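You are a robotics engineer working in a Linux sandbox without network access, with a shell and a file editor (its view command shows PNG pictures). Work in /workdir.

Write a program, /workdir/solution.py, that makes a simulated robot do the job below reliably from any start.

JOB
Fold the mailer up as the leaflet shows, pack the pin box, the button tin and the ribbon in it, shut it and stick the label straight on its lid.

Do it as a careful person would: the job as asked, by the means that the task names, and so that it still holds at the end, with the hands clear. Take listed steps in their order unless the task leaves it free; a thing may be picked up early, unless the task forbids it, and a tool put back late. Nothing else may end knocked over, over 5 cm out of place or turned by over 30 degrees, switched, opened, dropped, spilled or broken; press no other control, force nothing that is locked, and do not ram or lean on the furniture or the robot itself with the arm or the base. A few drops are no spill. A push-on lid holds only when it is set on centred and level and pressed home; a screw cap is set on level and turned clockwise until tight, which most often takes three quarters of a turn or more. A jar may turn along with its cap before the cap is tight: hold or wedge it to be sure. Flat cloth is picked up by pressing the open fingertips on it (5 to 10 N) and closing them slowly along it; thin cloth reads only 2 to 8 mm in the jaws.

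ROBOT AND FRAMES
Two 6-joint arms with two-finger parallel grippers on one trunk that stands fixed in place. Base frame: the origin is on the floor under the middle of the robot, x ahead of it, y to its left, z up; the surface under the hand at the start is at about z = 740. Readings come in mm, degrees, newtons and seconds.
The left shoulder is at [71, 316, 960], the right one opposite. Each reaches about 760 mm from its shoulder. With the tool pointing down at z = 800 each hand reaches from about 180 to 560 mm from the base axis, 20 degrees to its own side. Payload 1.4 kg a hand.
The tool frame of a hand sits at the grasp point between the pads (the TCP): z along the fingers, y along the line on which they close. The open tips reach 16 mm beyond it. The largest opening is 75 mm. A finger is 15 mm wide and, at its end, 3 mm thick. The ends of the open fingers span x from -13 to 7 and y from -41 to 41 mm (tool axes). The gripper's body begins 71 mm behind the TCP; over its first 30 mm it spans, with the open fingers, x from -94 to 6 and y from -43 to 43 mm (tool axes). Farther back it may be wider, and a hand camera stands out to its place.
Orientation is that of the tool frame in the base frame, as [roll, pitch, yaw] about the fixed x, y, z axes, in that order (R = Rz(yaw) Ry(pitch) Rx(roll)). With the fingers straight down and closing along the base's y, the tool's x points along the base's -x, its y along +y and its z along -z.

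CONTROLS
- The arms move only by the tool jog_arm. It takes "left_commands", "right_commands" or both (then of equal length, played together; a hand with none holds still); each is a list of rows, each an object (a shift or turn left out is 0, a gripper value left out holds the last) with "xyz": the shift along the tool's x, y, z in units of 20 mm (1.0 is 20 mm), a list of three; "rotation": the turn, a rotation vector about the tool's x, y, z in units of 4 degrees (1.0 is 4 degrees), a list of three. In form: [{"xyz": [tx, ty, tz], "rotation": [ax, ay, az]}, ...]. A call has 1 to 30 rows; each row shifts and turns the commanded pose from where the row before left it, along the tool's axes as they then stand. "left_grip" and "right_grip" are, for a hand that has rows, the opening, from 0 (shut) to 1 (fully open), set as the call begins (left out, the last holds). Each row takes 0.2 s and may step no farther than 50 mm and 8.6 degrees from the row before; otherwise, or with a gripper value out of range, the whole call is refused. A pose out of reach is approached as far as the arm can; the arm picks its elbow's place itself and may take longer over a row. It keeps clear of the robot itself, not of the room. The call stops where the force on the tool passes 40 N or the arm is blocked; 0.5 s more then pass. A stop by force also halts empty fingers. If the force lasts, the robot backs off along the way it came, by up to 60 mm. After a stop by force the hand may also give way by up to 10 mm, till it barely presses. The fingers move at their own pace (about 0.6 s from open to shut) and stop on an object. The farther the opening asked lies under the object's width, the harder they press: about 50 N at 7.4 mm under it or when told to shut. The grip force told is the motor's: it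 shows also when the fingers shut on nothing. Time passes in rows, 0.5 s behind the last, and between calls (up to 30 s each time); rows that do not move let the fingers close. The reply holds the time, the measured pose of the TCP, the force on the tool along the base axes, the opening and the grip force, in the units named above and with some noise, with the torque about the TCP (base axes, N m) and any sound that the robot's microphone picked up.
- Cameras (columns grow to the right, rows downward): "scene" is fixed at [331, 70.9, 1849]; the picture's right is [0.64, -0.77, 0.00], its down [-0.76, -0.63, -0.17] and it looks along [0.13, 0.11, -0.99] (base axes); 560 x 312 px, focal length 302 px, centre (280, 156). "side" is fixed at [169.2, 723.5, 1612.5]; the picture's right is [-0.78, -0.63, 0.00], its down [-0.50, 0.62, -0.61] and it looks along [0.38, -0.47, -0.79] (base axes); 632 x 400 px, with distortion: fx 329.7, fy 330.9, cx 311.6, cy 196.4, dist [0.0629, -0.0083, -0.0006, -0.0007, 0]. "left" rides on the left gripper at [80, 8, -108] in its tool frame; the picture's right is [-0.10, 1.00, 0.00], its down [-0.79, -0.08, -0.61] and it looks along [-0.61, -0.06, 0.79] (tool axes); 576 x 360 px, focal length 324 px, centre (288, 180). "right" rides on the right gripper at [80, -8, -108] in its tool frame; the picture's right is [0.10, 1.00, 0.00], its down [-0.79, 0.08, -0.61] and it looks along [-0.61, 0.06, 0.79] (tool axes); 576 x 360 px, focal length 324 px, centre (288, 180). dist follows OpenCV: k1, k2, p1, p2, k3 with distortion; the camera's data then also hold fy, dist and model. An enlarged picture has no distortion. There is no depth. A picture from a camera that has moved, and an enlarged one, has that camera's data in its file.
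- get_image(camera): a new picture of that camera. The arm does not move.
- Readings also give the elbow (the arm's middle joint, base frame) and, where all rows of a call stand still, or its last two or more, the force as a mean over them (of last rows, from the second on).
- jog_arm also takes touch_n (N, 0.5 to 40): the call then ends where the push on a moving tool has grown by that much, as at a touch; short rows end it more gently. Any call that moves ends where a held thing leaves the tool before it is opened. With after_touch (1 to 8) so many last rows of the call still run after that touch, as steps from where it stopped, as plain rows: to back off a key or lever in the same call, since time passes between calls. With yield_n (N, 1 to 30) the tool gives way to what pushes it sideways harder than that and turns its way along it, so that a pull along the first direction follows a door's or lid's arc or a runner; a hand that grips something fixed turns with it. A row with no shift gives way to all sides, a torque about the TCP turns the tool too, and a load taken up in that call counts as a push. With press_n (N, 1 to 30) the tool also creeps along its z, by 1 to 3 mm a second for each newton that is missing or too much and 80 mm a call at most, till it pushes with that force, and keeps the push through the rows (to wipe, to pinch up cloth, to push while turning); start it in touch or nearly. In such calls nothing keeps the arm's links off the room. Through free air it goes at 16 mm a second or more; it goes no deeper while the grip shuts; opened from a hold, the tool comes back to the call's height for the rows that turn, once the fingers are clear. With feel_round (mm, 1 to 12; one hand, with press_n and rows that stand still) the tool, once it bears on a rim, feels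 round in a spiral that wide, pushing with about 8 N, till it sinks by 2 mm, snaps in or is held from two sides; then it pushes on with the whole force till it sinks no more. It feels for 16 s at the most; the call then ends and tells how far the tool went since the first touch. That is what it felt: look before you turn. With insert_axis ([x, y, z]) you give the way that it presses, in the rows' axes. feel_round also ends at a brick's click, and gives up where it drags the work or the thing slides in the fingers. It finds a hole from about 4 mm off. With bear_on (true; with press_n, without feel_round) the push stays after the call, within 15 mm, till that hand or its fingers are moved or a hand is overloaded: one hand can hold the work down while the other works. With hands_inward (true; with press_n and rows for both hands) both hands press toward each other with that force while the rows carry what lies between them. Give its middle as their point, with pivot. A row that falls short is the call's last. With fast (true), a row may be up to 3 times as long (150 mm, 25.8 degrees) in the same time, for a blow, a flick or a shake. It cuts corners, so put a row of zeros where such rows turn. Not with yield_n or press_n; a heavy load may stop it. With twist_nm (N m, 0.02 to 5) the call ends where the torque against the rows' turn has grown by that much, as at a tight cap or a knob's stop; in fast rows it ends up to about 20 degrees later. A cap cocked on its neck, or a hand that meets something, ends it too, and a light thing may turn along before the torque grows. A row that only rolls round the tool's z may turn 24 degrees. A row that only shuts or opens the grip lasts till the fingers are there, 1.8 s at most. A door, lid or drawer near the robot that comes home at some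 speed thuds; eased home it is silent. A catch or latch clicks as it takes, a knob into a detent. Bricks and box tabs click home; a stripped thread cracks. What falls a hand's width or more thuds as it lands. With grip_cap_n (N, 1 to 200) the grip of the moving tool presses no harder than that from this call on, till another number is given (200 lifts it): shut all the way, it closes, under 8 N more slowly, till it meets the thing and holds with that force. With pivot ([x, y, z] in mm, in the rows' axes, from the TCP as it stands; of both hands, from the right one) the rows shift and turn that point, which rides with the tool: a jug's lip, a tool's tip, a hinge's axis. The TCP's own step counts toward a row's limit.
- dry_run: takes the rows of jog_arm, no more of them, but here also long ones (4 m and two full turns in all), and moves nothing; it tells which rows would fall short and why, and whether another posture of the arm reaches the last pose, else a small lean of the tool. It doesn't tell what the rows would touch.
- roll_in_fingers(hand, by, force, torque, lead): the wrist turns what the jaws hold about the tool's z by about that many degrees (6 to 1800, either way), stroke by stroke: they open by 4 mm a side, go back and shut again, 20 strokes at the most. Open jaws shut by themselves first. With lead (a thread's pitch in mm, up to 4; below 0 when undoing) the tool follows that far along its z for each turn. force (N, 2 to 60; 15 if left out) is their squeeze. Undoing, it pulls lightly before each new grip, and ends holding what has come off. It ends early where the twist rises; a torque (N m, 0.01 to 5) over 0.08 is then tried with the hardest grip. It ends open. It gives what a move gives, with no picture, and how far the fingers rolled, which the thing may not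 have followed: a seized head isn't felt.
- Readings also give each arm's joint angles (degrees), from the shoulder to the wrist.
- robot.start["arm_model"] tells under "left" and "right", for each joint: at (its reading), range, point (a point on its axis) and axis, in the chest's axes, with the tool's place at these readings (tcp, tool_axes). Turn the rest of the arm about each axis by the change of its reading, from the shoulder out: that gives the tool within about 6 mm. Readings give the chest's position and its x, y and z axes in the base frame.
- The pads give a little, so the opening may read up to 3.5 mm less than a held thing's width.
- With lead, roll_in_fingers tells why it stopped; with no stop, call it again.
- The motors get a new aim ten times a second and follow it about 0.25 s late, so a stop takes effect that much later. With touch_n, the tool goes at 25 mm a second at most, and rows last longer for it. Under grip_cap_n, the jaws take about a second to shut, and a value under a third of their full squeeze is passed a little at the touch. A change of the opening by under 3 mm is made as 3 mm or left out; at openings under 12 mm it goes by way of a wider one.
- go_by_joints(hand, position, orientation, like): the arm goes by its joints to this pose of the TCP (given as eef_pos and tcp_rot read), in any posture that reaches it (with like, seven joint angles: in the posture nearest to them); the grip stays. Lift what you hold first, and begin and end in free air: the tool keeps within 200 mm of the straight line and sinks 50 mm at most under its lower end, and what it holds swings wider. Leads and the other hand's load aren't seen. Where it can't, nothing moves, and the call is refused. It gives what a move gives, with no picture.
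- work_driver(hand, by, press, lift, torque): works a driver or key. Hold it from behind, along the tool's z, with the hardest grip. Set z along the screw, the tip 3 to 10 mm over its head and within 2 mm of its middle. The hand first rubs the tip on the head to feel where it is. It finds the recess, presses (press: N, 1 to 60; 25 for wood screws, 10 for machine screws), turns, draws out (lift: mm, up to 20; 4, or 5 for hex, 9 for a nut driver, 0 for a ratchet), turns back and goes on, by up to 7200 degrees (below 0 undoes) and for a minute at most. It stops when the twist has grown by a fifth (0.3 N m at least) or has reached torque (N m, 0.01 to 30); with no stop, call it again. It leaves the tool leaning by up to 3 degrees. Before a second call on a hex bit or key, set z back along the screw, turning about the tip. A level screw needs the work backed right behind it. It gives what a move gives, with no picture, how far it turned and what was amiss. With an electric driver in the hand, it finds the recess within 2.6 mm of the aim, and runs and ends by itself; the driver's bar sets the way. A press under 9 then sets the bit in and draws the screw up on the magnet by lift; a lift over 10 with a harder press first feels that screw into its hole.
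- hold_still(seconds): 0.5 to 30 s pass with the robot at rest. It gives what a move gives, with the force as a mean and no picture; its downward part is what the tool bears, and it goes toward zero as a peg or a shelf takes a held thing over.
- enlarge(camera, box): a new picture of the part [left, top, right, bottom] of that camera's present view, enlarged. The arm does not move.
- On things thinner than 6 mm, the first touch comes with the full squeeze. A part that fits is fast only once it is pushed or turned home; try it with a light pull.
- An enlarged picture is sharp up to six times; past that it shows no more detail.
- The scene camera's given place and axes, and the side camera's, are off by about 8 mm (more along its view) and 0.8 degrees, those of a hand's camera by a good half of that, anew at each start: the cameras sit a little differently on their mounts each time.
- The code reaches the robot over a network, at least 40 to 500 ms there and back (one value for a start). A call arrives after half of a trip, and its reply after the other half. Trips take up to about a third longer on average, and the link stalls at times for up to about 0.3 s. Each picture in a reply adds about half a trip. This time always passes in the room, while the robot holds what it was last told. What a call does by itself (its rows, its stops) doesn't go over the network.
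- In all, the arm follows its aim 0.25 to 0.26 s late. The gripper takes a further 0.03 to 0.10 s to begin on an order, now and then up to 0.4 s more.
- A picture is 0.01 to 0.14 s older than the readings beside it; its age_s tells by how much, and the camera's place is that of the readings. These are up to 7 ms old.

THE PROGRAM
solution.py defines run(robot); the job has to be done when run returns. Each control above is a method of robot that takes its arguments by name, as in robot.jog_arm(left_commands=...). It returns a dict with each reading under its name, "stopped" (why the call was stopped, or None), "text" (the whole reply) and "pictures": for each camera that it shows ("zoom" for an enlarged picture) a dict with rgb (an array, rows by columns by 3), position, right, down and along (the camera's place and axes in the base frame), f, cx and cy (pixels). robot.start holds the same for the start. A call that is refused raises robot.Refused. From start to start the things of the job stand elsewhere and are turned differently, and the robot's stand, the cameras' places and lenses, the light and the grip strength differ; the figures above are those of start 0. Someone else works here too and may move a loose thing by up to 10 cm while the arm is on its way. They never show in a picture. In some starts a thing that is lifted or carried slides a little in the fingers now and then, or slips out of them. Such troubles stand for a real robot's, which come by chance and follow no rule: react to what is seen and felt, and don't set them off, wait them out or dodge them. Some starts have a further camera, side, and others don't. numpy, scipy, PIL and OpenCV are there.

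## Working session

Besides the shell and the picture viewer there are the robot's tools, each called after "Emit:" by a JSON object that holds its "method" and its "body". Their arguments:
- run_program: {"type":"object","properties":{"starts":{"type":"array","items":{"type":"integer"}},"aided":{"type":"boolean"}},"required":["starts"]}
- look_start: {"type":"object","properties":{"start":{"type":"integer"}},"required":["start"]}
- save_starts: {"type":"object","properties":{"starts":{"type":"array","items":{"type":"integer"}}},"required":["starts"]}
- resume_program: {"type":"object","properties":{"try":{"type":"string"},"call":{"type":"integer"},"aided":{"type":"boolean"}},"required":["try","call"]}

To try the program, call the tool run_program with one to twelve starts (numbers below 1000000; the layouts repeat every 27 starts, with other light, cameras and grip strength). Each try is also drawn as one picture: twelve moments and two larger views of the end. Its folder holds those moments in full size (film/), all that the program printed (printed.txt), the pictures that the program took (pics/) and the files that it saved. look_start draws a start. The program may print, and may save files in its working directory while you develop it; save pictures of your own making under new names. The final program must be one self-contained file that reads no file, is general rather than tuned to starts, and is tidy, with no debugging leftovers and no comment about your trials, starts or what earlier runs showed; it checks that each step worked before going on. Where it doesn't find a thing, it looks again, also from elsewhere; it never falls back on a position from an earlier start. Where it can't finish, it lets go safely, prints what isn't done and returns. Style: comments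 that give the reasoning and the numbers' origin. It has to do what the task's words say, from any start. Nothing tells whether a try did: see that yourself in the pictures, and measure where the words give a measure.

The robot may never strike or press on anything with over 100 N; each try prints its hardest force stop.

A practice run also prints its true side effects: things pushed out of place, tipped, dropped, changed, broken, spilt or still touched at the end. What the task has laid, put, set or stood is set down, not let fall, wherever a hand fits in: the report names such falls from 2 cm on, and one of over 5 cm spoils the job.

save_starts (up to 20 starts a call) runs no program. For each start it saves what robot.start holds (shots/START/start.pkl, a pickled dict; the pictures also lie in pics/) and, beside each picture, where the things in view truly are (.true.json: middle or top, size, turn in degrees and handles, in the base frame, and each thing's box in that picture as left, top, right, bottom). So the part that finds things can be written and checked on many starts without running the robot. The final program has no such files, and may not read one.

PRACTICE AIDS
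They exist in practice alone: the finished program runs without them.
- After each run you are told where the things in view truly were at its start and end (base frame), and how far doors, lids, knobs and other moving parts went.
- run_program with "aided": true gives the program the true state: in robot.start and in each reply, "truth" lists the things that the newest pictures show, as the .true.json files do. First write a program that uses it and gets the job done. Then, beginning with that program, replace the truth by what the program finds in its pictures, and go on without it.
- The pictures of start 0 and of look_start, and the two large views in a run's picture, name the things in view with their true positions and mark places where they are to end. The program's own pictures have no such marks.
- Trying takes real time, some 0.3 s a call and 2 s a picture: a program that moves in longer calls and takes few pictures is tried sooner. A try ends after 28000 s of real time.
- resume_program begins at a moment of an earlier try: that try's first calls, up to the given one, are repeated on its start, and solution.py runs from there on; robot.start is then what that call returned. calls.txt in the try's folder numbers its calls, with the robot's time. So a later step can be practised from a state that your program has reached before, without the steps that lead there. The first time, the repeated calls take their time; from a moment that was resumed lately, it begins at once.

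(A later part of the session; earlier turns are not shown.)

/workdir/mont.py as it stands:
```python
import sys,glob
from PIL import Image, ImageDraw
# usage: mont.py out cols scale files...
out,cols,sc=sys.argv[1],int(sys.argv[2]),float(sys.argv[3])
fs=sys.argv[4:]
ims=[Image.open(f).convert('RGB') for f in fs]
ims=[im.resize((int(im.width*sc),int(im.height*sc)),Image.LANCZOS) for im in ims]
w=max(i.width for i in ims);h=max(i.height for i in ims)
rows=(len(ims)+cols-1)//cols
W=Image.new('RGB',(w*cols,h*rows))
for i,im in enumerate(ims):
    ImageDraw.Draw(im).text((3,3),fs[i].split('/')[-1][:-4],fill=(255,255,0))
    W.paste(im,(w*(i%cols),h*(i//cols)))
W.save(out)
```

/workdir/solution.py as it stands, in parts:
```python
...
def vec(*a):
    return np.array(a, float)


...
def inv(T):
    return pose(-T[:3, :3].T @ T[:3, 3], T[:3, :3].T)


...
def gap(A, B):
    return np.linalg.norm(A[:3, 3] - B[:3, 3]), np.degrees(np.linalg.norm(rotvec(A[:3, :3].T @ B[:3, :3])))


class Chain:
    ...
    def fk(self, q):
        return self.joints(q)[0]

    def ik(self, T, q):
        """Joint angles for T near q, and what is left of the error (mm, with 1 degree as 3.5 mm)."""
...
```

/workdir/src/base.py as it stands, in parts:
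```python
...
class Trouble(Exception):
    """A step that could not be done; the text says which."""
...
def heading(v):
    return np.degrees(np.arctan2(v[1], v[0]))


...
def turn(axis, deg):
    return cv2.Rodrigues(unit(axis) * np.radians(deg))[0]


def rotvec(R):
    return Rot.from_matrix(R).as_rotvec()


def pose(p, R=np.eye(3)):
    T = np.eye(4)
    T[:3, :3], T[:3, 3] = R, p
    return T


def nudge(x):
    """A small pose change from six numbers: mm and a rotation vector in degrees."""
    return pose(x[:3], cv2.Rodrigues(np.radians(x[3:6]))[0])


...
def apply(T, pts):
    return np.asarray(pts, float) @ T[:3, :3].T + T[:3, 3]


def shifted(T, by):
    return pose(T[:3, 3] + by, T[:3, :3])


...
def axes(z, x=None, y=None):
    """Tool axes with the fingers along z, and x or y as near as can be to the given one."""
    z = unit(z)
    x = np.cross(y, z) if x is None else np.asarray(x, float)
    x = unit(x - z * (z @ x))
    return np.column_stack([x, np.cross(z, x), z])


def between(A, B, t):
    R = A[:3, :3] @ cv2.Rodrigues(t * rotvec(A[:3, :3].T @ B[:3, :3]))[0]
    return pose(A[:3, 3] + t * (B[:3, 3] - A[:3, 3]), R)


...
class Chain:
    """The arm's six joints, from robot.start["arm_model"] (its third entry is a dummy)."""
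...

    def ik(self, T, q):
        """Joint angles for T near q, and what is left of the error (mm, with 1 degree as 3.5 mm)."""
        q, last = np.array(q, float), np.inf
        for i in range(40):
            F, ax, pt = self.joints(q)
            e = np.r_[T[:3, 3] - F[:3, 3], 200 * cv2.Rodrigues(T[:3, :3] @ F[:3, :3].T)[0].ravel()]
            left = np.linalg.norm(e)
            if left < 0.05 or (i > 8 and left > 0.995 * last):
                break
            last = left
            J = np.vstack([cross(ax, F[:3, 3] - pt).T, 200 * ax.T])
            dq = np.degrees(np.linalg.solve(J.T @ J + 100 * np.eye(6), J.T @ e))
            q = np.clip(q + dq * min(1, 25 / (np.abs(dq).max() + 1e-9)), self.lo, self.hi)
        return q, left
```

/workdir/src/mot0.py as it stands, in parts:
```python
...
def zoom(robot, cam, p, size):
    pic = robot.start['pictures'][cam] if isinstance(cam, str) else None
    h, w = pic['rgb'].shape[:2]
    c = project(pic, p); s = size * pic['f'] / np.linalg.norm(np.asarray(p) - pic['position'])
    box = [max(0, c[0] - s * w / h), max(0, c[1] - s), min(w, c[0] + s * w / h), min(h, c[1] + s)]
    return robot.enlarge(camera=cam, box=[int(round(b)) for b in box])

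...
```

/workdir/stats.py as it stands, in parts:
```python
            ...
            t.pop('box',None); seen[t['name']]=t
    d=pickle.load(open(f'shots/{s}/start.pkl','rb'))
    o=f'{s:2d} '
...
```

View /workdir/m1.png

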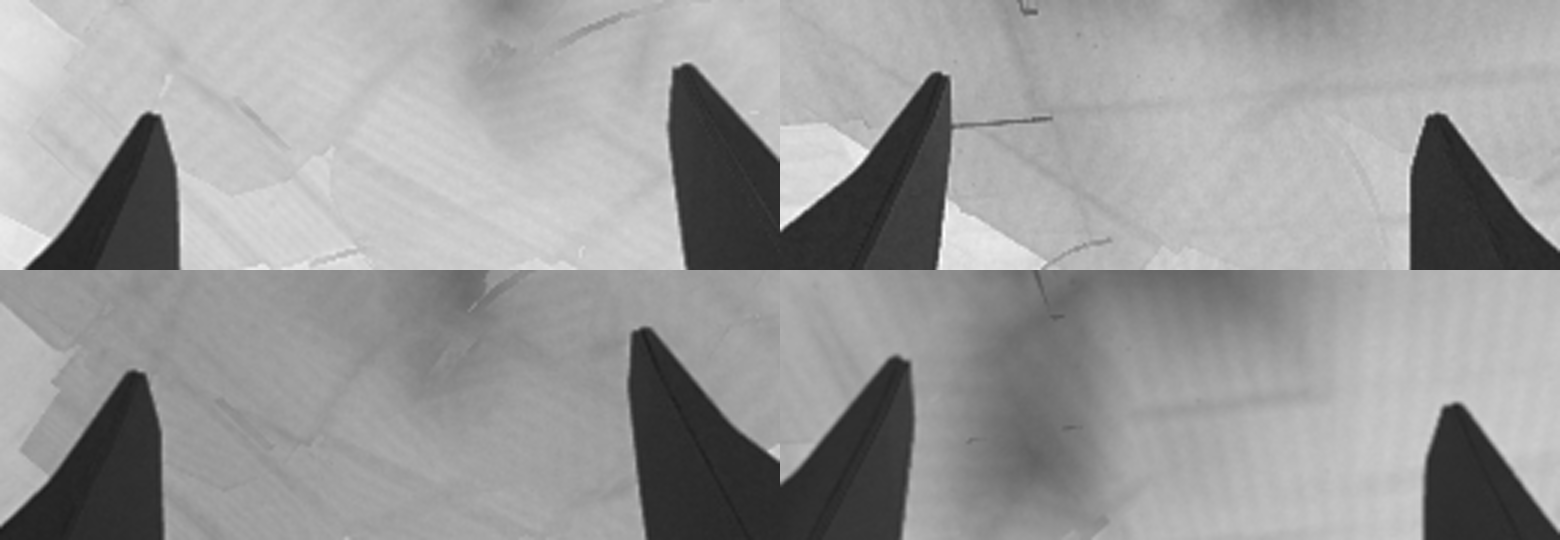

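```bash
cd /workdir; cat > src/arm.py <<'E'


# ---------------------------------------------------------------------------------------------- the arms

TIP = 16.0                                      # the fingertips lie this far beyond the TCP
FLEX = vec(0, 0.05, 0.05, 0.75, 0.55, 0)        # degrees that each joint gives, unseen by its motor, per N m
STICK = vec(0.28, 0.65, 0.45, 0.38, 0.40, 0.45)  # degrees by which friction lets each joint trail its aim


class Arm:
    """One arm. Poses are those of the point between the fingertips, where it truly is (see calibrate)."""

    def __init__(self, name, start):
        self.name = name
        self.side = 1 if name == 'right' else -1
        self.chain = Chain(start['arm_model'][name], np.array(start['chest position']))
        self.offset = np.zeros(6)               # error of each motor's zero, degrees
        self.read(start)
        self.mount = inv(self.reading) @ Picture(start['pictures'][name]).T
        self.grip = 1.0
        self.resync()

    def read(self, reply):
        n = self.name
        self.reading = pose(reply[n + '_eef_pos'], Rot.from_euler('xyz', reply[n + '_tcp_rot'], degrees=True).as_matrix())
        self.q = self.chain.ik(self.reading, np.array(reply[n + '_joint angles'])[Chain.REAL])[0]
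        self.force = np.array(reply.get(n + '_mean force', reply[n + '_force']))
        self.width = reply[n + '_width']

    def resync(self):
        """The robot takes its present pose as its aim at the start and after a stop."""
        self.sent, self.aim_q, self.lead = self.reading.copy(), self.q.copy(), np.zeros(6)

    def bend(self, q):
        return self.offset + FLEX * self.chain.weight(q)

    def tool(self, q):
        return self.chain.fk(q + self.bend(q))

    def tips(self, q):
        return self.tool(q) @ pose(TIP * Z)

    @property
    def now(self):
        return self.tips(self.q)

    @property
    def aim(self):
        return self.tips(self.aim_q)

    def follow(self, T, q):
        """Motor angles near q that put the fingertips at T, and the error left."""
        true, left = self.chain.ik(T @ pose(-TIP * Z), q + self.bend(q))
        return true - self.bend(true - self.offset), left

    def solve(self, T):
        """As follow, but from any posture; joints at their very ends count as error."""
        best = None
        for seed in [self.aim_q] + [vec(self.aim_q[0], 30, 85, 35, 90, roll) for roll in (0, 85, -85)]:
            q, left = self.follow(T, seed)
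            left += max(0, 1.5 - self.room(q))
            if best is None or left < best[1]:
                best = q, left
            if left < 0.5:
                break
        return best

    def room(self, q):
        return np.min(np.r_[q - self.chain.lo, self.chain.hi - q])

    def path(self, way, mm, deg):
        """Motor angles, row by row, along straight lines through the poses of way."""
        out, A, q = [], self.aim, self.aim_q
        for B in way:
            d, a = gap(A, B)
            n = max(1, int(np.ceil(max(d / mm, a / deg) - 1e-6)))
            for i in range(n):
                q, left = self.follow(between(A, B, (i + 1) / n), q)
                if left > 6:
                    raise Trouble(f'the {self.name} arm cannot reach {B[:3, 3].round()}')
                out.append(q)
            A = B
        return out

    def row(self, q):
        """The jog row toward q. Each joint is aimed ahead by its friction, in the way that it last moved."""
        self.lead = np.clip(self.lead + 6 * (q - self.aim_q), -STICK, STICK)
        self.aim_q = q
        T = self.chain.fk(np.clip(q + self.lead, self.chain.lo, self.chain.hi))
        d, a = gap(self.sent, T)
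        T = between(self.sent, T, min(1, 49.5 / max(d, 1), 8.5 / max(a, 1)))
        D, self.sent = inv(self.sent) @ T, T
        return {'xyz': (D[:3, 3] / 20).tolist(), 'rotation': (np.degrees(rotvec(D[:3, :3])) / 4).tolist()}


class Body:
    """Both arms and the cameras."""

    def __init__(self, robot):
        self.robot = robot
        self.left, self.right = Arm('left', robot.start), Arm('right', robot.start)
        self.arms = (self.left, self.right)
        self.heard = ''

    def other(self, arm):
        return self.left if arm is self.right else self.right

    def take(self, reply):
        for arm in self.arms:
            arm.read(reply)
        self.heard += ''.join(line for line in reply['text'].splitlines() if 'sound' in line.lower())
        return reply

    def play(self, paths, **options):
        """Run the paths {arm: motor angles} together; False if the robot stopped on the way."""
        n = max(map(len, paths.values()))
        for first in range(0, n, 30):
            args = dict(options)
            for arm, path in paths.items():
                args[arm.name + '_commands'] = [arm.row(path[min(i, len(path) - 1)]) for i in range(first, min(n, first + 30))]
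                args[arm.name + '_grip'] = arm.grip
            if self.take(self.robot.jog_arm(**args))['stopped']:
                print('stopped by force or blocked')
                for arm in paths:
                    arm.resync()
                return False
        return True

    def move(self, arm, *way, mm=25, deg=6, **options):
        return self.play({arm: arm.path(way, mm, deg)}, **options)

    def shift(self, arm, by, **options):
        return self.move(arm, shifted(arm.aim, by), **options)

    def set_grip(self, arm, width, **options):
        arm.grip = float(np.clip(width / 75, 0, 1))
        self.play({arm: [arm.aim_q] * 4}, **options)

    def wait(self, seconds=0.5):
        self.take(self.robot.hold_still(seconds=seconds))

    def settle(self, *arms, within=0.8):
        """In free air: work off what friction has left between the fingertips and their aim."""
        for _ in range(5):
            off = [arm for arm in arms if gap(arm.now, arm.aim)[0] > within]
            if not off:
                return
            for arm in off:
                miss = arm.aim_q - arm.q
                back = (miss * arm.lead < 0) & (np.abs(miss) > 0.07)
                arm.lead = np.where(back, 0.8 * STICK * np.sign(miss), arm.lead + miss)
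            args = {}
            for arm in off:
                T = arm.chain.fk(arm.aim_q + np.clip(arm.lead, -2.5, 2.5))
                D, arm.sent = inv(arm.sent) @ T, T
                args[arm.name + '_commands'] = [{'xyz': (D[:3, 3] / 20).tolist(),
                                                 'rotation': (np.degrees(rotvec(D[:3, :3])) / 4).tolist()}, {}]
            self.take(self.robot.jog_arm(**args))

    def swing(self, arm, T):
        """Rows to T through free air: the fingertips go straight, and the wrist turns the way its joints allow."""
        q1, left = arm.solve(T)
        if left > 6:
            raise Trouble(f'the {arm.name} arm cannot reach {T[:3, 3].round()}')
        q0, p0, p1 = arm.aim_q, arm.aim[:3, 3], T[:3, 3]
        n = int(max(np.linalg.norm(p1 - p0) / 32, np.abs(q1 - q0).max() / 5.5, gap(arm.aim, T)[1] / 6)) + 1
        out = []
        for t in np.arange(1, n + 1) / n:
            q = q0 + t * (q1 - q0)
            straight, left = arm.follow(pose(p0 + t * (p1 - p0), arm.tips(q)[:3, :3]), q)
            out.append(straight if left < 30 else q)
        return out + [q1]

    def fly(self, arm, T):
        return self.play({arm: self.swing(arm, T)})

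    def look(self, camera, box=None):
        """A new picture; that of a hand camera carries the calibrated place of its camera."""
        arm = {'left': self.left, 'right': self.right}.get(camera)
        if box is None:
            pic = Picture(self.robot.get_image(camera=camera)['pictures'][camera])
        else:
            pic = Picture(self.robot.enlarge(camera=camera, box=[int(round(b)) for b in box])['pictures']['zoom'])
        if arm:
            pic.q = arm.q.copy()
            pic.T = arm.tool(arm.q) @ arm.mount
        return pic
E
cat > src/see.py <<'E'


# ---------------------------------------------------------------------------------------------- pictures

TABLE = 740.0
CARD = 3.0


class Picture:
    def __init__(self, data):
        self.rgb, self.f, self.centre = data['rgb'], data['f'], vec(data['cx'], data['cy'])
        R = Rot.from_matrix(np.column_stack([data['right'], data['down'], data['along']])).as_matrix()
        self.T = pose(data['position'], R)
        self.size = vec(*self.rgb.shape[1::-1])

    def pixels(self, pts):
        p = apply(inv(self.T), pts)
        return self.centre + self.f * p[..., :2] / np.maximum(p[..., 2:], 1)

    def rays(self, px):
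        px = np.asarray(px, float)
        return np.concatenate([(px - self.centre) / self.f, np.ones(px.shape[:-1] + (1,))], -1)

    def on_level(self, px, z):
        d = self.rays(px) @ self.T[:3, :3].T
        return self.T[:3, 3] + d * (z - self.T[2, 3]) / np.minimum(d[..., 2:], -0.02)

    def tealness(self):
        """Over 0.2 on the card, under -0.1 on the wood, in light and in shadow."""
        im = cv2.GaussianBlur(self.rgb.astype(np.float32), (0, 0), 0.7)
        return ((im[..., 1] + im[..., 2]) / 2 - im[..., 0]) / (im.mean(2) + 15), im

    def card_edges(self):
        """Points (to a fraction of a pixel) where card borders on wood: there the red is half way up."""
        t, im = self.tealness()
        k = np.ones((5, 5), np.uint8)
        near = (cv2.dilate(np.uint8(t > 0.2), k) & cv2.dilate(np.uint8((t < -0.05) & (im.mean(2) > 70)), k)) > 0
        hi, lo = cv2.dilate(im[..., 0], k), cv2.erode(im[..., 0], k)
        s, out = im[..., 0] - (hi + lo) / 2, []
        for dy, dx in ((0, 1), (1, 0)):
            cut = np.s_[:s.shape[0] - dy, :s.shape[1] - dx]
            a, b = s[cut], s[dy:, dx:]
            y, x = np.nonzero((a * b < 0) & near[cut] & (np.abs(a - b) > 0.12 * (hi - lo)[cut]))
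            w = a[y, x] / (a[y, x] - b[y, x])
            out.append(np.c_[x + dx * w + 0.5, y + dy * w + 0.5])
        return np.vstack(out)


# ---------------------------------------------------------------------------------------------- the blank
# The mailer's frame: origin on the table under the middle of the floor panel, x (u) to the right along the long
# side, y (v) toward the lid, z up. The cut was measured from pictures of the flat blank, in mm.

def quarter(cu, cv, r, a0, a1):
    return [(cu + r * cos(a), cv + r * sin(a)) for a in np.linspace(a0, a1, 7)]


def mirrored(half):
    return half + [(-u, v) for u, v in half[::-1]]


EAR = [(90.5, 52.3), (131, 52.9), (134.6, 56.6), (134.6, 92.2), (110, 106.6), (90.5, 107.9)]
WING = [(82.6, 112.8), (97.7, 116.6), (109.3, 124), (122.6, 137.3), (133.8, 152.8), (133.8, 179.7), (82.6, 197.4)]
FLAP = [(77.3, 205)] + quarter(55.3, 237, 22, 0, 90)
FRONT = quarter(0, -110, 10, 90, 0) + [(90.5, -110)]
SIDE = [(90.5, 49.6), (155, 50.4), (155, 46.3), (220.2, 43.2)]
OUTLINE = mirrored(FRONT + [(u, -v) for u, v in EAR[::-1] + SIDE] + SIDE[::-1] + EAR + [(90.5, 110.5), (82.6, 110.5)]
                   + WING + [(82.6, 205)] + FLAP)
SLOT = [(84.3, -11), (89.3, -11), (89.3, 11), (84.3, 11)]


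class Blank:
    """Signed distance from the flat blank's outline, and fits of pictures to it."""
    FINE, CORNER = 3, vec(320, 200)

    def __init__(self):
        mask = np.zeros((560 * self.FINE, 640 * self.FINE), np.uint8)
        for shape, value in ((OUTLINE, 1), (SLOT, 0), ([(-u, v) for u, v in SLOT], 0)):
            cv2.fillPoly(mask, [np.int32((np.array(shape) + self.CORNER) * self.FINE * 16 + 0.5)], value, shift=4)
        inside, outside = (cv2.distanceTransform(m, cv2.DIST_L2, cv2.DIST_MASK_PRECISE) for m in (mask, 1 - mask))
        self.field = cv2.GaussianBlur(outside - inside + 0.5, (0, 0), 1) / self.FINE

    def distance(self, pts):
        return ndimage.map_coordinates(self.field, ((pts[:, :2] + self.CORNER) * self.FINE).T[::-1], output=float, order=1, mode='nearest')

    def misfit(self, camera, rays):
        """How far edge rays pass the outline (of the card's top or bottom face), in mm as seen from 250 mm."""
        d, o = rays @ camera[:3, :3].T, camera[:3, 3]
        reach = [(z - o[2]) / np.minimum(d[:, 2:], -0.05) for z in (CARD, 0)]
        return np.minimum(*[self.distance(o + d * t) for t in reach]) * 250 / reach[0][:, 0]

    def find(self, pic):
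        """The blank's pose from a picture that shows most of it, and the share of edge points that agree."""
        n, parts, stats, _ = cv2.connectedComponentsWithStats(np.uint8(pic.tealness()[0] > 0.2))
        edges = pic.card_edges()
        if n < 2 or len(edges) < 50:
            return None, 0
        card = np.uint8(parts == 1 + np.argmax(stats[1:, 4]))
        edges = edges[cv2.dilate(card, np.ones((7, 7), np.uint8))[tuple(np.int32(edges).T[::-1])] > 0]
        pts = pic.on_level(edges, TABLE + CARD)[::max(1, len(edges) // 400)]
        middle = pic.on_level(np.argwhere(card)[::5, ::-1] + 0.5, TABLE + CARD).mean(0)
        best = None
        for yaw in range(0, 360, 20):
            x = np.r_[(middle - turn(Z, yaw) @ vec(0, 55, 0))[:2], yaw]      # the area's middle is at v = 55
            for scale in (15, 3):
                fit = least_squares(lambda x: self.distance(apply(inv(on_table(*x)), pts)), x, loss='cauchy', f_scale=scale, max_nfev=20)
                x = fit.x
            if best is None or fit.cost < best.cost:
                best = fit
        return on_table(*best.x), np.mean(np.abs(best.fun) < 4)

    def place_camera(self, camera, rays):
        """The camera pose (in the mailer's frame) near the given one that fits best, and the share that agrees."""
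        x = np.zeros(6)
        for scale in (12, 4, 1.5, 0.5):
            x = least_squares(lambda x: np.r_[self.misfit(camera @ nudge(x), rays), x * vec(1, 1, 1, 3, 3, 3) * scale / 40],
                              x, loss='cauchy', f_scale=scale, x_scale=[4, 4, 4, 1, 1, 1], max_nfev=25).x
        return camera @ nudge(x), np.abs(self.misfit(camera @ nudge(x), rays)) < 1


def on_table(x, y, yaw):
    return pose(vec(x, y, TABLE), turn(Z, yaw))


# ---------------------------------------------------------------------------------------------- calibration

TIP_CORNERS = np.array([[5.3, -39, 15.5], [5.3, 39, 15.5]])     # of the open fingers, toward the camera; tool axes


def fingertips(pics, mount):
    """Where the two open fingertips show. They alone stay dark in all pictures of a hand."""
    green = np.percentile([p.rgb[..., 1] for p in pics], 80, axis=0).astype(np.float32)
    c = apply(inv(mount), TIP_CORNERS)
    out = []
    for x, y in np.int32(pics[0].centre + pics[0].f * c[:, :2] / c[:, 2:]):
        cut = cv2.resize(green[y - 40:y + 50, x - 45:x + 45], None, fx=4, fy=4, interpolation=cv2.INTER_CUBIC)
        level = (np.percentile(cut, 2) + np.median(cut[:80])) / 2
        n, parts, stats, _ = cv2.connectedComponentsWithStats(np.uint8(cut < level))
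        if n < 2:
            return None
        rows, cols = np.nonzero(parts == 1 + np.argmax(stats[1:, 4]))
        top = rows < rows.min() + 8
        out.append([x - 45 + (cols[top].mean() + 0.5) / 4, y - 40 + (rows[top].mean() + 0.5) / 4])
    return np.array(out)


def adjust(blank, views, M):
    """Fit the blank's pose and each arm's motor zeros and camera mount to views {arm: pictures of the flat blank}."""
    seen, tips = {}, {}
    for arm, pics in views.items():
        tips[arm], seen[arm] = fingertips(pics, arm.mount), []
        for pic in pics:
            rays = pic.rays(pic.card_edges())
            rays = rays[::max(1, len(rays) // 350)]
            if len(rays) < 100:
                continue
            camera, good = blank.place_camera(inv(M) @ pic.T, rays)
            if good.mean() > 0.6:
                # What the view tells about its camera's pose, as a weight; play in the joints limits it.
                J = np.array([blank.misfit(camera @ nudge(e), rays[good]) - blank.misfit(camera @ nudge(-e), rays[good])
                              for e in 0.1 * np.eye(6)]).T / 0.2 / 0.6
                spread = np.linalg.inv(J.T @ J + 1e-4 * np.eye(6)) + np.diag(vec(0.5, 0.5, 0.5, 0.12, 0.12, 0.12) ** 2)
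                seen[arm].append((pic.q + FLEX * arm.chain.weight(pic.q), inv(camera), np.linalg.cholesky(np.linalg.inv(spread)).T))
        if len(seen[arm]) < 4:
            return None
    # Expected sizes of the errors, from the robot's description: motor zeros in degrees, then the mount.
    usual = vec(1, 0.7, 0.7, 1, 2.5, 1.5, 5, 5, 8, 0.5, 0.5, 0.5)

    def unpack(x):
        return M @ pose([x[0], x[1], 0], turn(Z, x[2])), x[3:].reshape(-1, 12) * usual

    def residuals(x):
        blank_pose, errors = unpack(x)
        out = [x[3:]]
        for (arm, views_of_arm), e in zip(seen.items(), errors):
            mount = arm.mount @ nudge(e[6:])
            for q, camera, weight in views_of_arm:
                D = camera @ inv(blank_pose) @ arm.chain.fk(q + e[:6]) @ mount
                out.append(weight @ np.r_[D[:3, 3], np.degrees(cv2.Rodrigues(D[:3, :3])[0].ravel())])
            if tips[arm] is not None:
                c, pic = apply(inv(mount), TIP_CORNERS), views[arm][0]
                out.append((pic.centre + pic.f * c[:, :2] / c[:, 2:] - tips[arm]).ravel() / 0.4)
        return np.concatenate(out)

    fit = least_squares(residuals, np.zeros(3 + 12 * len(seen)))
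    fit = least_squares(residuals, fit.x, loss='soft_l1', f_scale=2.5)
    M, errors = unpack(fit.x)
    return M, errors, np.sqrt(np.mean(fit.fun ** 2))
E
cat > t_cal.py <<'E'
for f in ['base','arm','see']: exec(open(f'/workdir/src/{f}.py').read())
import pickle,time,json
np.set_printoptions(suppress=True,precision=2,linewidth=200)
B=Blank()
for s in (2,19):
    st=pickle.load(open(f'shots/{s}/start.pkl','rb'));D=pickle.load(open(f'runs/006_start{s}/data.pkl','rb'))
    arms={h:Arm(h,st) for h in('left','right')}
    for sl in (slice(0,24),slice(0,8),slice(8,16),slice(16,24)):
        views={}
        for h,a in arms.items():
            views[a]=[]
            for e in [e for e in D['data'] if e['hand']==h][sl]:
                p=Picture(e['pic']);p.q=a.chain.ik(e['T'],e['q'])[0];views[a].append(p)
        t=time.time();M,err,rms=adjust(B,views,D['M']@nudge(vec(12,-15,0,0,0,1)))
        print(s,M[:2,3],heading(M[:,0]).round(2),rms.round(2),round(time.time()-t,1));print(err)
for s in range(0,27,3):
    st=pickle.load(open(f'shots/{s}/start.pkl','rb'));t=time.time()
    M,ok=B.find(Picture(st['pictures']['scene']));tr=json.load(open(f'shots/{s}/pics/000_scene.true.json'))['things'][0]
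    print(s,M[:2,3]-tr['centre'][:2],round(heading(M[:,0])-tr['yaw'],1),round(ok,2),round(time.time()-t,1))
E
python3 t_cal.py
```

```text
2 [343.09  -8.66] -85.81 1.55 3.2
[[ 0.03 -0.05 -0.81  0.02 -0.65  0.04 -4.03 -0.06  2.21 -0.15 -0.24  0.34]
 [ 0.83 -0.75  0.01 -0.53  3.27 -0.82 -3.3   1.37 -8.    0.41 -0.17  0.29]]
2 [343.25  -8.6 ] -85.81 1.14 1.1
[[-0.   -0.11 -0.68 -0.19 -0.71  0.07 -4.28  0.07  2.12 -0.11 -0.16  0.42]
 [ 0.89 -0.64 -0.26 -0.32  3.28 -0.74 -3.38  1.5  -7.76  0.45 -0.13  0.24]]
2 [342.72  -7.64] -85.72 1.17 1.1
[[-0.11 -0.18 -0.56 -0.02 -0.69  0.06 -3.95 -0.4   1.92 -0.26 -0.26  0.32]
 [ 0.9  -0.53 -0.24 -0.48  3.26 -0.55 -3.53  1.36 -8.77  0.38 -0.03  0.08]]
2 [343.22  -9.22] -85.61 1.57 1.2
[[ 0.06 -0.04 -0.92  0.12 -0.69  0.03 -4.14  0.26  2.78 -0.02 -0.15  0.23]
 [ 0.7  -1.    0.37 -0.72  3.27 -1.01 -3.49  1.24 -7.54  0.34 -0.05  0.2 ]]
19 [356.09  31.65] -83.36 1.5 3.0
[[ 1.07 -0.56 -0.21  0.26  2.44  0.04 -0.37  2.33 -5.27 -0.21  0.01  0.1 ]
 [ 0.45 -0.34 -0.2   0.5   1.27 -1.06 -1.43 -3.91  7.75 -0.07 -0.04 -0.05]]
19 [355.36  30.01] -83.62 1.13 1.1
[[ 1.29 -0.54 -0.28  0.2   2.43  0.09 -0.48  2.53 -5.22 -0.16  0.04  0.15]
 [ 0.35 -0.74  0.46  0.25  1.14 -0.87 -1.33 -3.95  7.34 -0.08 -0.08 -0.04]]
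19 [356.35  32.79] -83.01 1.27 1.3
[[ 0.93 -0.66 -0.03  0.26  2.45  0.07 -0.3   1.9  -5.23 -0.33  0.04 -0.07]
 [ 0.51 -0.1  -0.63  0.66  1.25 -1.25 -1.44 -3.8   7.76 -0.04 -0.02 -0.11]]
19 [356.98  32.33] -83.24 1.42 1.1
[[ 0.95 -0.46 -0.43  0.45  2.47 -0.03 -0.42  2.39 -4.94 -0.18  0.06  0.04]
 [ 0.47 -0.16 -0.58  0.68  1.41 -1.33 -1.41 -3.88  8.61 -0.06 -0.06  0.04]]
0 [-12.52  19.49] 0.1 0.91 0.2
3 [-6.35 -6.57] 0.2 0.85 0.2
6 [-6.34 11.43] 0.1 0.75 0.2
9 [-3.46 -2.14] -1.1 0.85 0.2
12 [-19.33 -23.05] 0.8 0.94 0.2
15 [-6.03 30.32] 0.3 0.78 0.2
18 [  9.67 -24.65] -0.1 0.76 0.3
21 [ 7.08 -0.94] -0.4 0.99 0.3
24 [20.34 11.24] -0.5 0.77 0.2
```

```bash
cd /workdir; cat > src/cal.py <<'E'


def rest_pose(arm):
    """High and to its own side, where the arm hides little of the table."""
    return pose(vec(200, -arm.side * 470, 1000), axes(-Z, x=-X))


def rest(body, *arms):
    for arm in arms:
        if arm.aim[2, 3] < 930:
            body.shift(arm, (940 - arm.aim[2, 3]) * Z)
    body.play({arm: body.swing(arm, rest_pose(arm)) for arm in arms})


HAND = np.array([[95, 0, -135], [-98, 65, -62], [-98, -65, -62], [6, 65, -62], [6, -65, -62], [0, 41, 0], [0, -41, 0]])


def view_poses(arm, M, count):
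    """Poses over the blank that show much of its outline, with the joints as unlike as can be."""
    rng, found = np.random.default_rng(0), []
    for _ in range(4000):
        T = pose(apply(M, rng.uniform([-130, -110, 80], [130, 110, 170])),
                 turn(Z, rng.uniform(-180, 180)) @ turn(np.r_[rng.normal(size=2), 0], rng.uniform(0, 48)) @ axes(-Z, x=-X))
        eye, sight = apply(T, [80, 0, -124]), T[:3, :3] @ vec(-0.45, 0, 0.89)
        hit = apply(inv(M), eye + sight * (TABLE - eye[2]) / sight[2])
        if sight[2] > -0.6 or np.hypot(hit[0], hit[1] - 40) > 100 or eye[2] < TABLE + 210 or apply(T, HAND[:5])[:, 2].min() < 860:
            continue
        q, left = arm.solve(T)
        if left < 0.5 and arm.room(q) > 6:
            found.append((q, T))
            if len(found) == 80:
                break
    if len(found) < count:
        raise Trouble(f'the {arm.name} hand cannot get a view of the blank')
    qs = np.array([q for q, _ in found]) / vec(15, 15, 25, 20, 20, 60)
    chosen = [0]
    while len(chosen) < count:
        chosen.append(np.argmax(np.linalg.norm(qs[:, None] - qs[chosen], axis=2).min(1)))
    return [found[i][1] for i in sorted(chosen, key=lambda i: qs[i, 5])]


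def calibrate(body, blank):
    """The readings are degrees off, the scene camera by centimetres. The flat blank is a known target for both."""
    rest(body, *body.arms)
    M, share = blank.find(body.look('scene'))
    views = {}
    for arm in body.arms:
        views[arm] = []
        for T in view_poses(arm, M, 9):
            body.fly(arm, T)
            body.wait()
            views[arm].append(body.look(arm.name))
        rest(body, arm)
    M, errors, rms = adjust(blank, views, M)
    for arm, e in zip(views, errors):
        arm.offset, arm.mount = arm.offset + e[:6], arm.mount @ nudge(e[6:])
    print('calibrated', M[:2, 3].round(1), round(heading(M[:, 0]), 1), round(rms, 2), errors.round(1))
    return M
E
cat > src/dev.py <<'E'

import pickle, os, sys
np.set_printoptions(suppress=True, precision=1, linewidth=200)
class Counting:
    def __init__(self, robot): self.r, self.n, self.start, self.Refused = robot, 0, robot.start, robot.Refused
    def __getattr__(self, k):
        f = getattr(self.r, k)
        def g(**kw):
            self.n += 1
            self.last = f(**kw); return self.last
        return g
def save(body, tag, **kw):
    r = body.robot; body.wait(); body.robot = None
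    pickle.dump(dict(body=body.__dict__ and {k: v for k, v in body.__dict__.items() if k not in ('left', 'right', 'arms')}, left=body.left.__dict__ | {'chain': body.left.chain.__dict__}, right=body.right.__dict__ | {'chain': body.right.chain.__dict__}, n=r.n, start=r.start, **kw), open(f'{tag}.pkl', 'wb'))
    body.robot = r
    print('SAVED', tag, 'call', r.n)
def load(robot, path):
    d = pickle.load(open(path, 'rb'))
    r = Counting(robot); r.n = d['n']; r.start = d['start']
    body = Body(r); body.__dict__.update(d['body']); body.robot = r
    for a in body.arms:
        ch = a.chain; ch.__dict__.update(d[a.name]['chain']); a.__dict__.update(d[a.name]); a.chain = ch
    return body, d
SHORT = {'front wall': 'F', 'back wall': 'B', 'lid': 'LID', 'tuck flap': 'T', 'right front ear': 'rfe', 'left front ear': 'lfe', 'right back ear': 'rbe', 'left back ear': 'lbe', 'right outer wall': 'RO', 'left outer wall': 'LO', 'right wall top': 'RT', 'left wall top': 'LT', 'right inner wall': 'RI', 'left inner wall': 'LI', 'right lid wing': 'rw', 'left lid wing': 'lw'}
def snap(body, M, tag='', at=(0, 30, 30), size=170, cams=('side',)):
    r = body.robot; seen = {}; ns = []
    for cam in cams:
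        if cam in ('left', 'right'):
            rep = r.get_image(camera=cam)
        else:
            pic = Picture(r.start['pictures'][cam]); p = apply(M, at)
            c = pic.pixels(p); s = size * pic.f / np.linalg.norm(p - pic.T[:3, 3]); k = pic.size[0] / pic.size[1]
            rep = r.enlarge(camera=cam, box=[int(v) for v in np.clip([c[0] - s * k, c[1] - s, c[0] + s * k, c[1] + s], 0, np.tile(pic.size, 2))])
        ns.append(r.n)
        for t in rep.get('truth', []): seen[t['name']] = t
    s = ' '.join(f"{v}={seen['mailer ' + k]['now']:.0f}" for k, v in SHORT.items() if 'mailer ' + k in seen)
    if 'mailer' in seen:
        m = seen['mailer']; s += f" | M {m['centre']} {m['yaw']:.0f} tilt {m['tilt']}"
    print(f'[{ns[0]}] {tag}: {s}', body.heard); body.heard = ''
    return seen
def say(a, M, tag=''):
    print('   ', tag, a.name, 'now', apply(inv(M), a.now[:3, 3]), 'aim', apply(inv(M), a.aim[:3, 3]), 'F', M[:3, :3].T @ a.force, 'w', a.width, 'q', a.q.round())
E
cat > exp.py <<'E'
def run(robot):
    body = Body(Counting(robot)); L, R = body.arms
    M = calibrate(body, Blank())
    save(body, 'cal', M=M)
    P = lambda p, Rm: M @ pose(p, Rm)
    body.set_grip(L, 0)
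    Rl = axes(vec(.5, 0, -1), x=-Y)
    body.fly(L, P((-30, 0, 100), Rl)); body.move(L, P((-30, 0, 15), Rl)); body.settle(L); say(L, M)
    for z in (10, 6, 4, 2, 0, -2, -4):
        body.move(L, P((-30, 0, z), Rl)); body.wait(); say(L, M)
    body.set_grip(R, 20)
    Rr = axes(vec(-1, 0, -1), x=-Y)
    low = min((vec(0, 13, 0), vec(0, -13, 0)), key=lambda p: (Rr @ p)[2]); off = -Rr @ low
    body.fly(R, P(vec(235, 25, 100) + off, Rr)); body.move(R, P(vec(235, 25, 12) + off, Rr)); body.settle(R); print(off); say(R, M)
    for z in (6, 3, 1, -1, -3):
        body.move(R, P(vec(235, 25, z) + off, Rr)); body.wait(); say(R, M)
    for u in (228, 224, 220, 216, 212, 206):
        body.move(R, P(vec(u, 25, -2) + off, Rr), mm=3); body.wait(); say(R, M)
        snap(body, M, at=(215, 0, 10), size=70, cams=('side', 'right'))
    for z in (2, 6, 10, 20):
        body.move(R, P(vec(206, 25, z) + off, Rr), mm=3); body.wait(); say(R, M)
        snap(body, M, at=(215, 0, 10), size=70, cams=('side', 'right'))
E
cat > b.sh <<'E'
cd /workdir; cat src/base.py src/arm.py src/see.py src/cal.py src/dev.py exp.py > solution.py; python3 -m py_compile solution.py
E
sh b.sh
```

```text
(no output)
```

Emit:
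{"method": "run_program", "body": {"starts": [2], "aided": true}}

```text
start 2: the program crashed; ended at 109 s after 58 calls; force stops 0; side effects: none; picture: runs/007_start2/film.png
truly, at the start (base frame, mm): mailer middle [342.0, -5.0, 741.0], turned -86.0 degrees; pin box middle [394.0, 351.0, 756.0], turned 142.0 degrees; mailer inside top [346.0, -5.0, 743.0], turned -86.0 degrees; button tin middle [448.0, 407.0, 756.0], turned 124.0 degrees; ribbon middle [339.0, 294.0, 756.0], turned 156.0 degrees; label middle [576.0, -270.0, 815.0], turned -113.0 degrees; mailer front wall middle [263.0, -11.0, 741.0], turned to 0.0 degrees (shut 90.0, open 0.0); mailer right front ear middle [273.0, -122.0, 741.0], turned to -0.0 degrees (shut 90.0, open 0.0); mailer right outer wall middle [351.0, -129.0, 741.0], turned to -0.0 degrees (shut 90.0, open 0.0); mailer left front ear middle [256.0, 100.0, 741.0], turned to -0.0 degrees (shut 90.0, open 0.0); mailer back wall middle [422.0, 1.0, 741.0], turned to -0.0 degrees (shut 90.0, open 0.0); mailer right wall top middle [354.0, -162.0, 741.0], turned to -0.0 degrees (shut 90.0, open 0.0); mailer left outer wall middle [333.0, 119.0, 741.0], turned to -0.0 degrees (shut 90.0, open 0.0); mailer right back ear middle [428.0, -110.0, 741.0], turned to 0.0 degrees (shut 90.0, open 0.0); mailer right inner wall middle [356.0, -195.0, 741.0], turned to -0.0 degrees (shut 90.0, open 0.0); mailer left wall top middle [330.0, 153.0, 741.0], turned to -0.0 degrees (shut 90.0, open 0.0)
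truly, at the end (base frame, mm): mailer middle [342.0, -5.0, 741.0], turned -86.0 degrees; pin box middle [394.0, 351.0, 756.0], turned 142.0 degrees; mailer inside top [346.0, -5.0, 743.0], turned -86.0 degrees; button tin middle [448.0, 407.0, 756.0], turned 124.0 degrees; ribbon middle [339.0, 294.0, 756.0], turned 156.0 degrees; label middle [576.0, -270.0, 815.0], turned -113.0 degrees; mailer left outer wall middle [333.0, 119.0, 741.0], turned to -0.0 degrees (shut 90.0, open 0.0); mailer left wall top middle [330.0, 153.0, 741.0], turned to -0.0 degrees (shut 90.0, open 0.0); mailer left front ear middle [256.0, 100.0, 741.0], turned to -0.0 degrees (shut 90.0, open 0.0); mailer left inner wall middle [328.0, 185.0, 741.0], turned to -0.0 degrees (shut 90.0, open 0.0); mailer left back ear middle [412.0, 112.0, 741.0], turned to 0.0 degrees (shut 90.0, open 0.0); mailer front wall middle [263.0, -11.0, 741.0], turned to 0.0 degrees (shut 90.0, open 0.0); mailer back wall middle [422.0, 1.0, 741.0], turned to -0.0 degrees (shut 90.0, open 0.0); mailer left lid wing middle [491.0, 111.0, 741.0], turned to 0.0 degrees (shut 90.0, open 0.0); mailer lid middle [499.0, 7.0, 741.0], turned to -0.0 degrees (shut 90.0, open 0.0); mailer right front ear middle [273.0, -122.0, 741.0], turned to -0.0 degrees (shut 90.0, open 0.0)
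truly, parts that move: mailer front wall turns from 90 (shut) to 0 (open) degrees: 0 at the start, 0 to 0 on the way, 0 at the end; mailer right front ear turns from 90 (shut) to 0 (open) degrees: -0 at the start, -0 to -0 on the way, -0 at the end; mailer right outer wall turns from 90 (shut) to 0 (open) degrees: -0 at the start, -0 to -0 on the way, -0 at the end; mailer left front ear turns from 90 (shut) to 0 (open) degrees: -0 at the start, -0 to -0 on the way, -0 at the end; mailer back wall turns from 90 (shut) to 0 (open) degrees: -0 at the start, -0 to -0 on the way, -0 at the end; mailer right wall top turns from 90 (shut) to 0 (open) degrees: -0 at the start, -0 to -0 on the way, -0 at the end; mailer left outer wall turns from 90 (shut) to 0 (open) degrees: -0 at the start, -0 to -0 on the way, -0 at the end; mailer right back ear turns from 90 (shut) to 0 (open) degrees: 0 at the start, 0 to 0 on the way, 0 at the end
Traceback (most recent call last):
  File "solution.py", line 626, in run
    M = calibrate(body, Blank())
  File "solution.py", line 576, in calibrate
    rest(body, arm)
    ~~~~^^^^^^^^^^^
  File "solution.py", line 534, in rest
    body.shift(arm, (940 - arm.aim[2, 3]) * Z)
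    ~~~~~~~~~~^^^^^^^^^^^^^^^^^^^^^^^^^^^^^^^^
  File "solution.py", line 282, in shift
    return self.move(arm, shifted(arm.aim, by), **options)
           ~~~~~~~~~^^^^^^^^^^^^^^^^^^^^^^^^^^^^^^^^^^^^^^
  File "solution.py", line 279, in move
    return self.play({arm: arm.path(way, mm, deg)}, **options)
                           ~~~~~~~~^^^^^^^^^^^^^^
  File "solution.py", line 229, in path
    raise Trouble(f'the {self.name} arm cannot reach {B[:3, 3].round()}')
<run_path>.Trouble: the right arm cannot reach [318.  97. 940.]
```

```bash
cd /workdir; d=$(ls -d runs/* | tail -1); echo $d; head -40 $d/printed.txt; python3 mont.py m1.png 4 .8 $(ls $d/pics/*right.png | tail -10) $(ls $d/pics/*zoom.png | tail -2)
```

```text
runs/007_start2
Traceback (most recent call last):
  File "solution.py", line 626, in run
    M = calibrate(body, Blank())
  File "solution.py", line 576, in calibrate
    rest(body, arm)
    ~~~~^^^^^^^^^^^
  File "solution.py", line 534, in rest
    body.shift(arm, (940 - arm.aim[2, 3]) * Z)
    ~~~~~~~~~~^^^^^^^^^^^^^^^^^^^^^^^^^^^^^^^^
  File "solution.py", line 282, in shift
    return self.move(arm, shifted(arm.aim, by), **options)
           ~~~~~~~~~^^^^^^^^^^^^^^^^^^^^^^^^^^^^^^^^^^^^^^
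  File "solution.py", line 279, in move
    return self.play({arm: arm.path(way, mm, deg)}, **options)
                           ~~~~~~~~^^^^^^^^^^^^^^
  File "solution.py", line 229, in path
    raise Trouble(f'the {self.name} arm cannot reach {B[:3, 3].round()}')
<run_path>.Trouble: the right arm cannot reach [318.  97. 940.]ls: cannot access 'runs/007_start2/pics/*zoom.png': No such file or directory
```

View /workdir/m1.png

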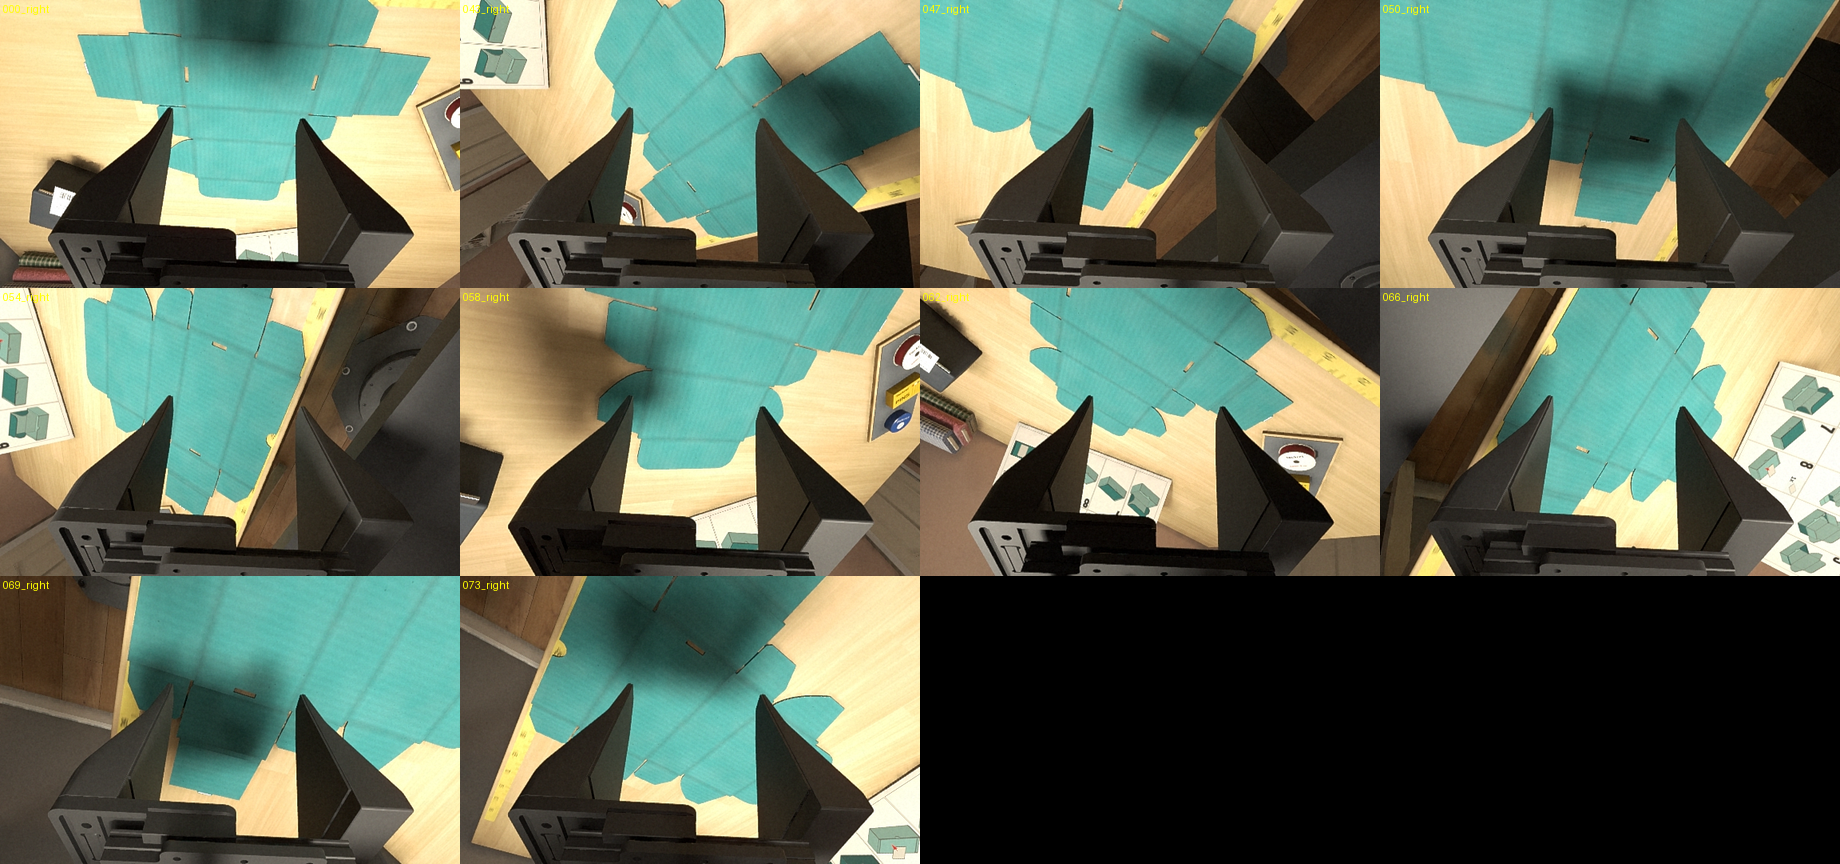

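```bash
cd /workdir; python3 - <<'E'
import re
s=open('src/base.py').read()
s=s.replace('''    def ik(self, T, q):
        """Joint angles for T near q, and what is left of the error (mm, with 1 degree as 3.5 mm)."""''','''    def ik(self, T, q, lever=200):
        """Joint angles for T near q, and what is left of the error (mm; a turn counts at this lever)."""''')
s=s.replace("200 * cv2.Rodrigues","lever * cv2.Rodrigues").replace("200 * ax.T","lever * ax.T").replace("100 * np.eye(6)","lever ** 2 / 400 * np.eye(6)")
s=s.replace('''            dq = np.degrees(np.linalg.solve(J.T @ J + lever ** 2 / 400 * np.eye(6), J.T @ e))
''','''            damp = lever ** 2 / 400 * np.eye(6)
            dq = np.degrees(np.linalg.solve(J.T @ J + damp, J.T @ e))
            pinned = ((q <= self.lo) & (dq < 0)) | ((q >= self.hi) & (dq > 0))
            if pinned.any():
                J[:, pinned] = 0
                dq = np.degrees(np.linalg.solve(J.T @ J + damp, J.T @ e))
''')
open('src/base.py','w').write(s)
s=open('src/arm.py').read()
s=s.replace("def follow(self, T, q):","def follow(self, T, q, lever=200):").replace("self.chain.ik(T @ pose(-TIP * Z), q + self.bend(q))","self.chain.ik(T @ pose(-TIP * Z), q + self.bend(q), lever)")
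s=s.replace('''    def set_grip(self''','''    def rise(self, arm, height):
        """Straight up to this height over the table; where a joint ends, the wrist leans instead."""
        T, path = arm.aim, [arm.aim_q]
        for z in np.arange(T[2, 3] + 25, TABLE + height + 25, 25):
            path.append(arm.follow(shifted(T, (min(z, TABLE + height) - T[2, 3]) * Z), path[-1], lever=40)[0])
        return len(path) == 1 or self.play({arm: path[1:]})

    def set_grip(self''')
open('src/arm.py','w').write(s)
s=open('src/cal.py').read()
s=s.replace('''        if arm.aim[2, 3] < 930:
            body.shift(arm, (940 - arm.aim[2, 3]) * Z)
''','''        body.rise(arm, 170)
''')
open('src/cal.py','w').write(s)
E
sh b.sh
```

```text
(no output)
```

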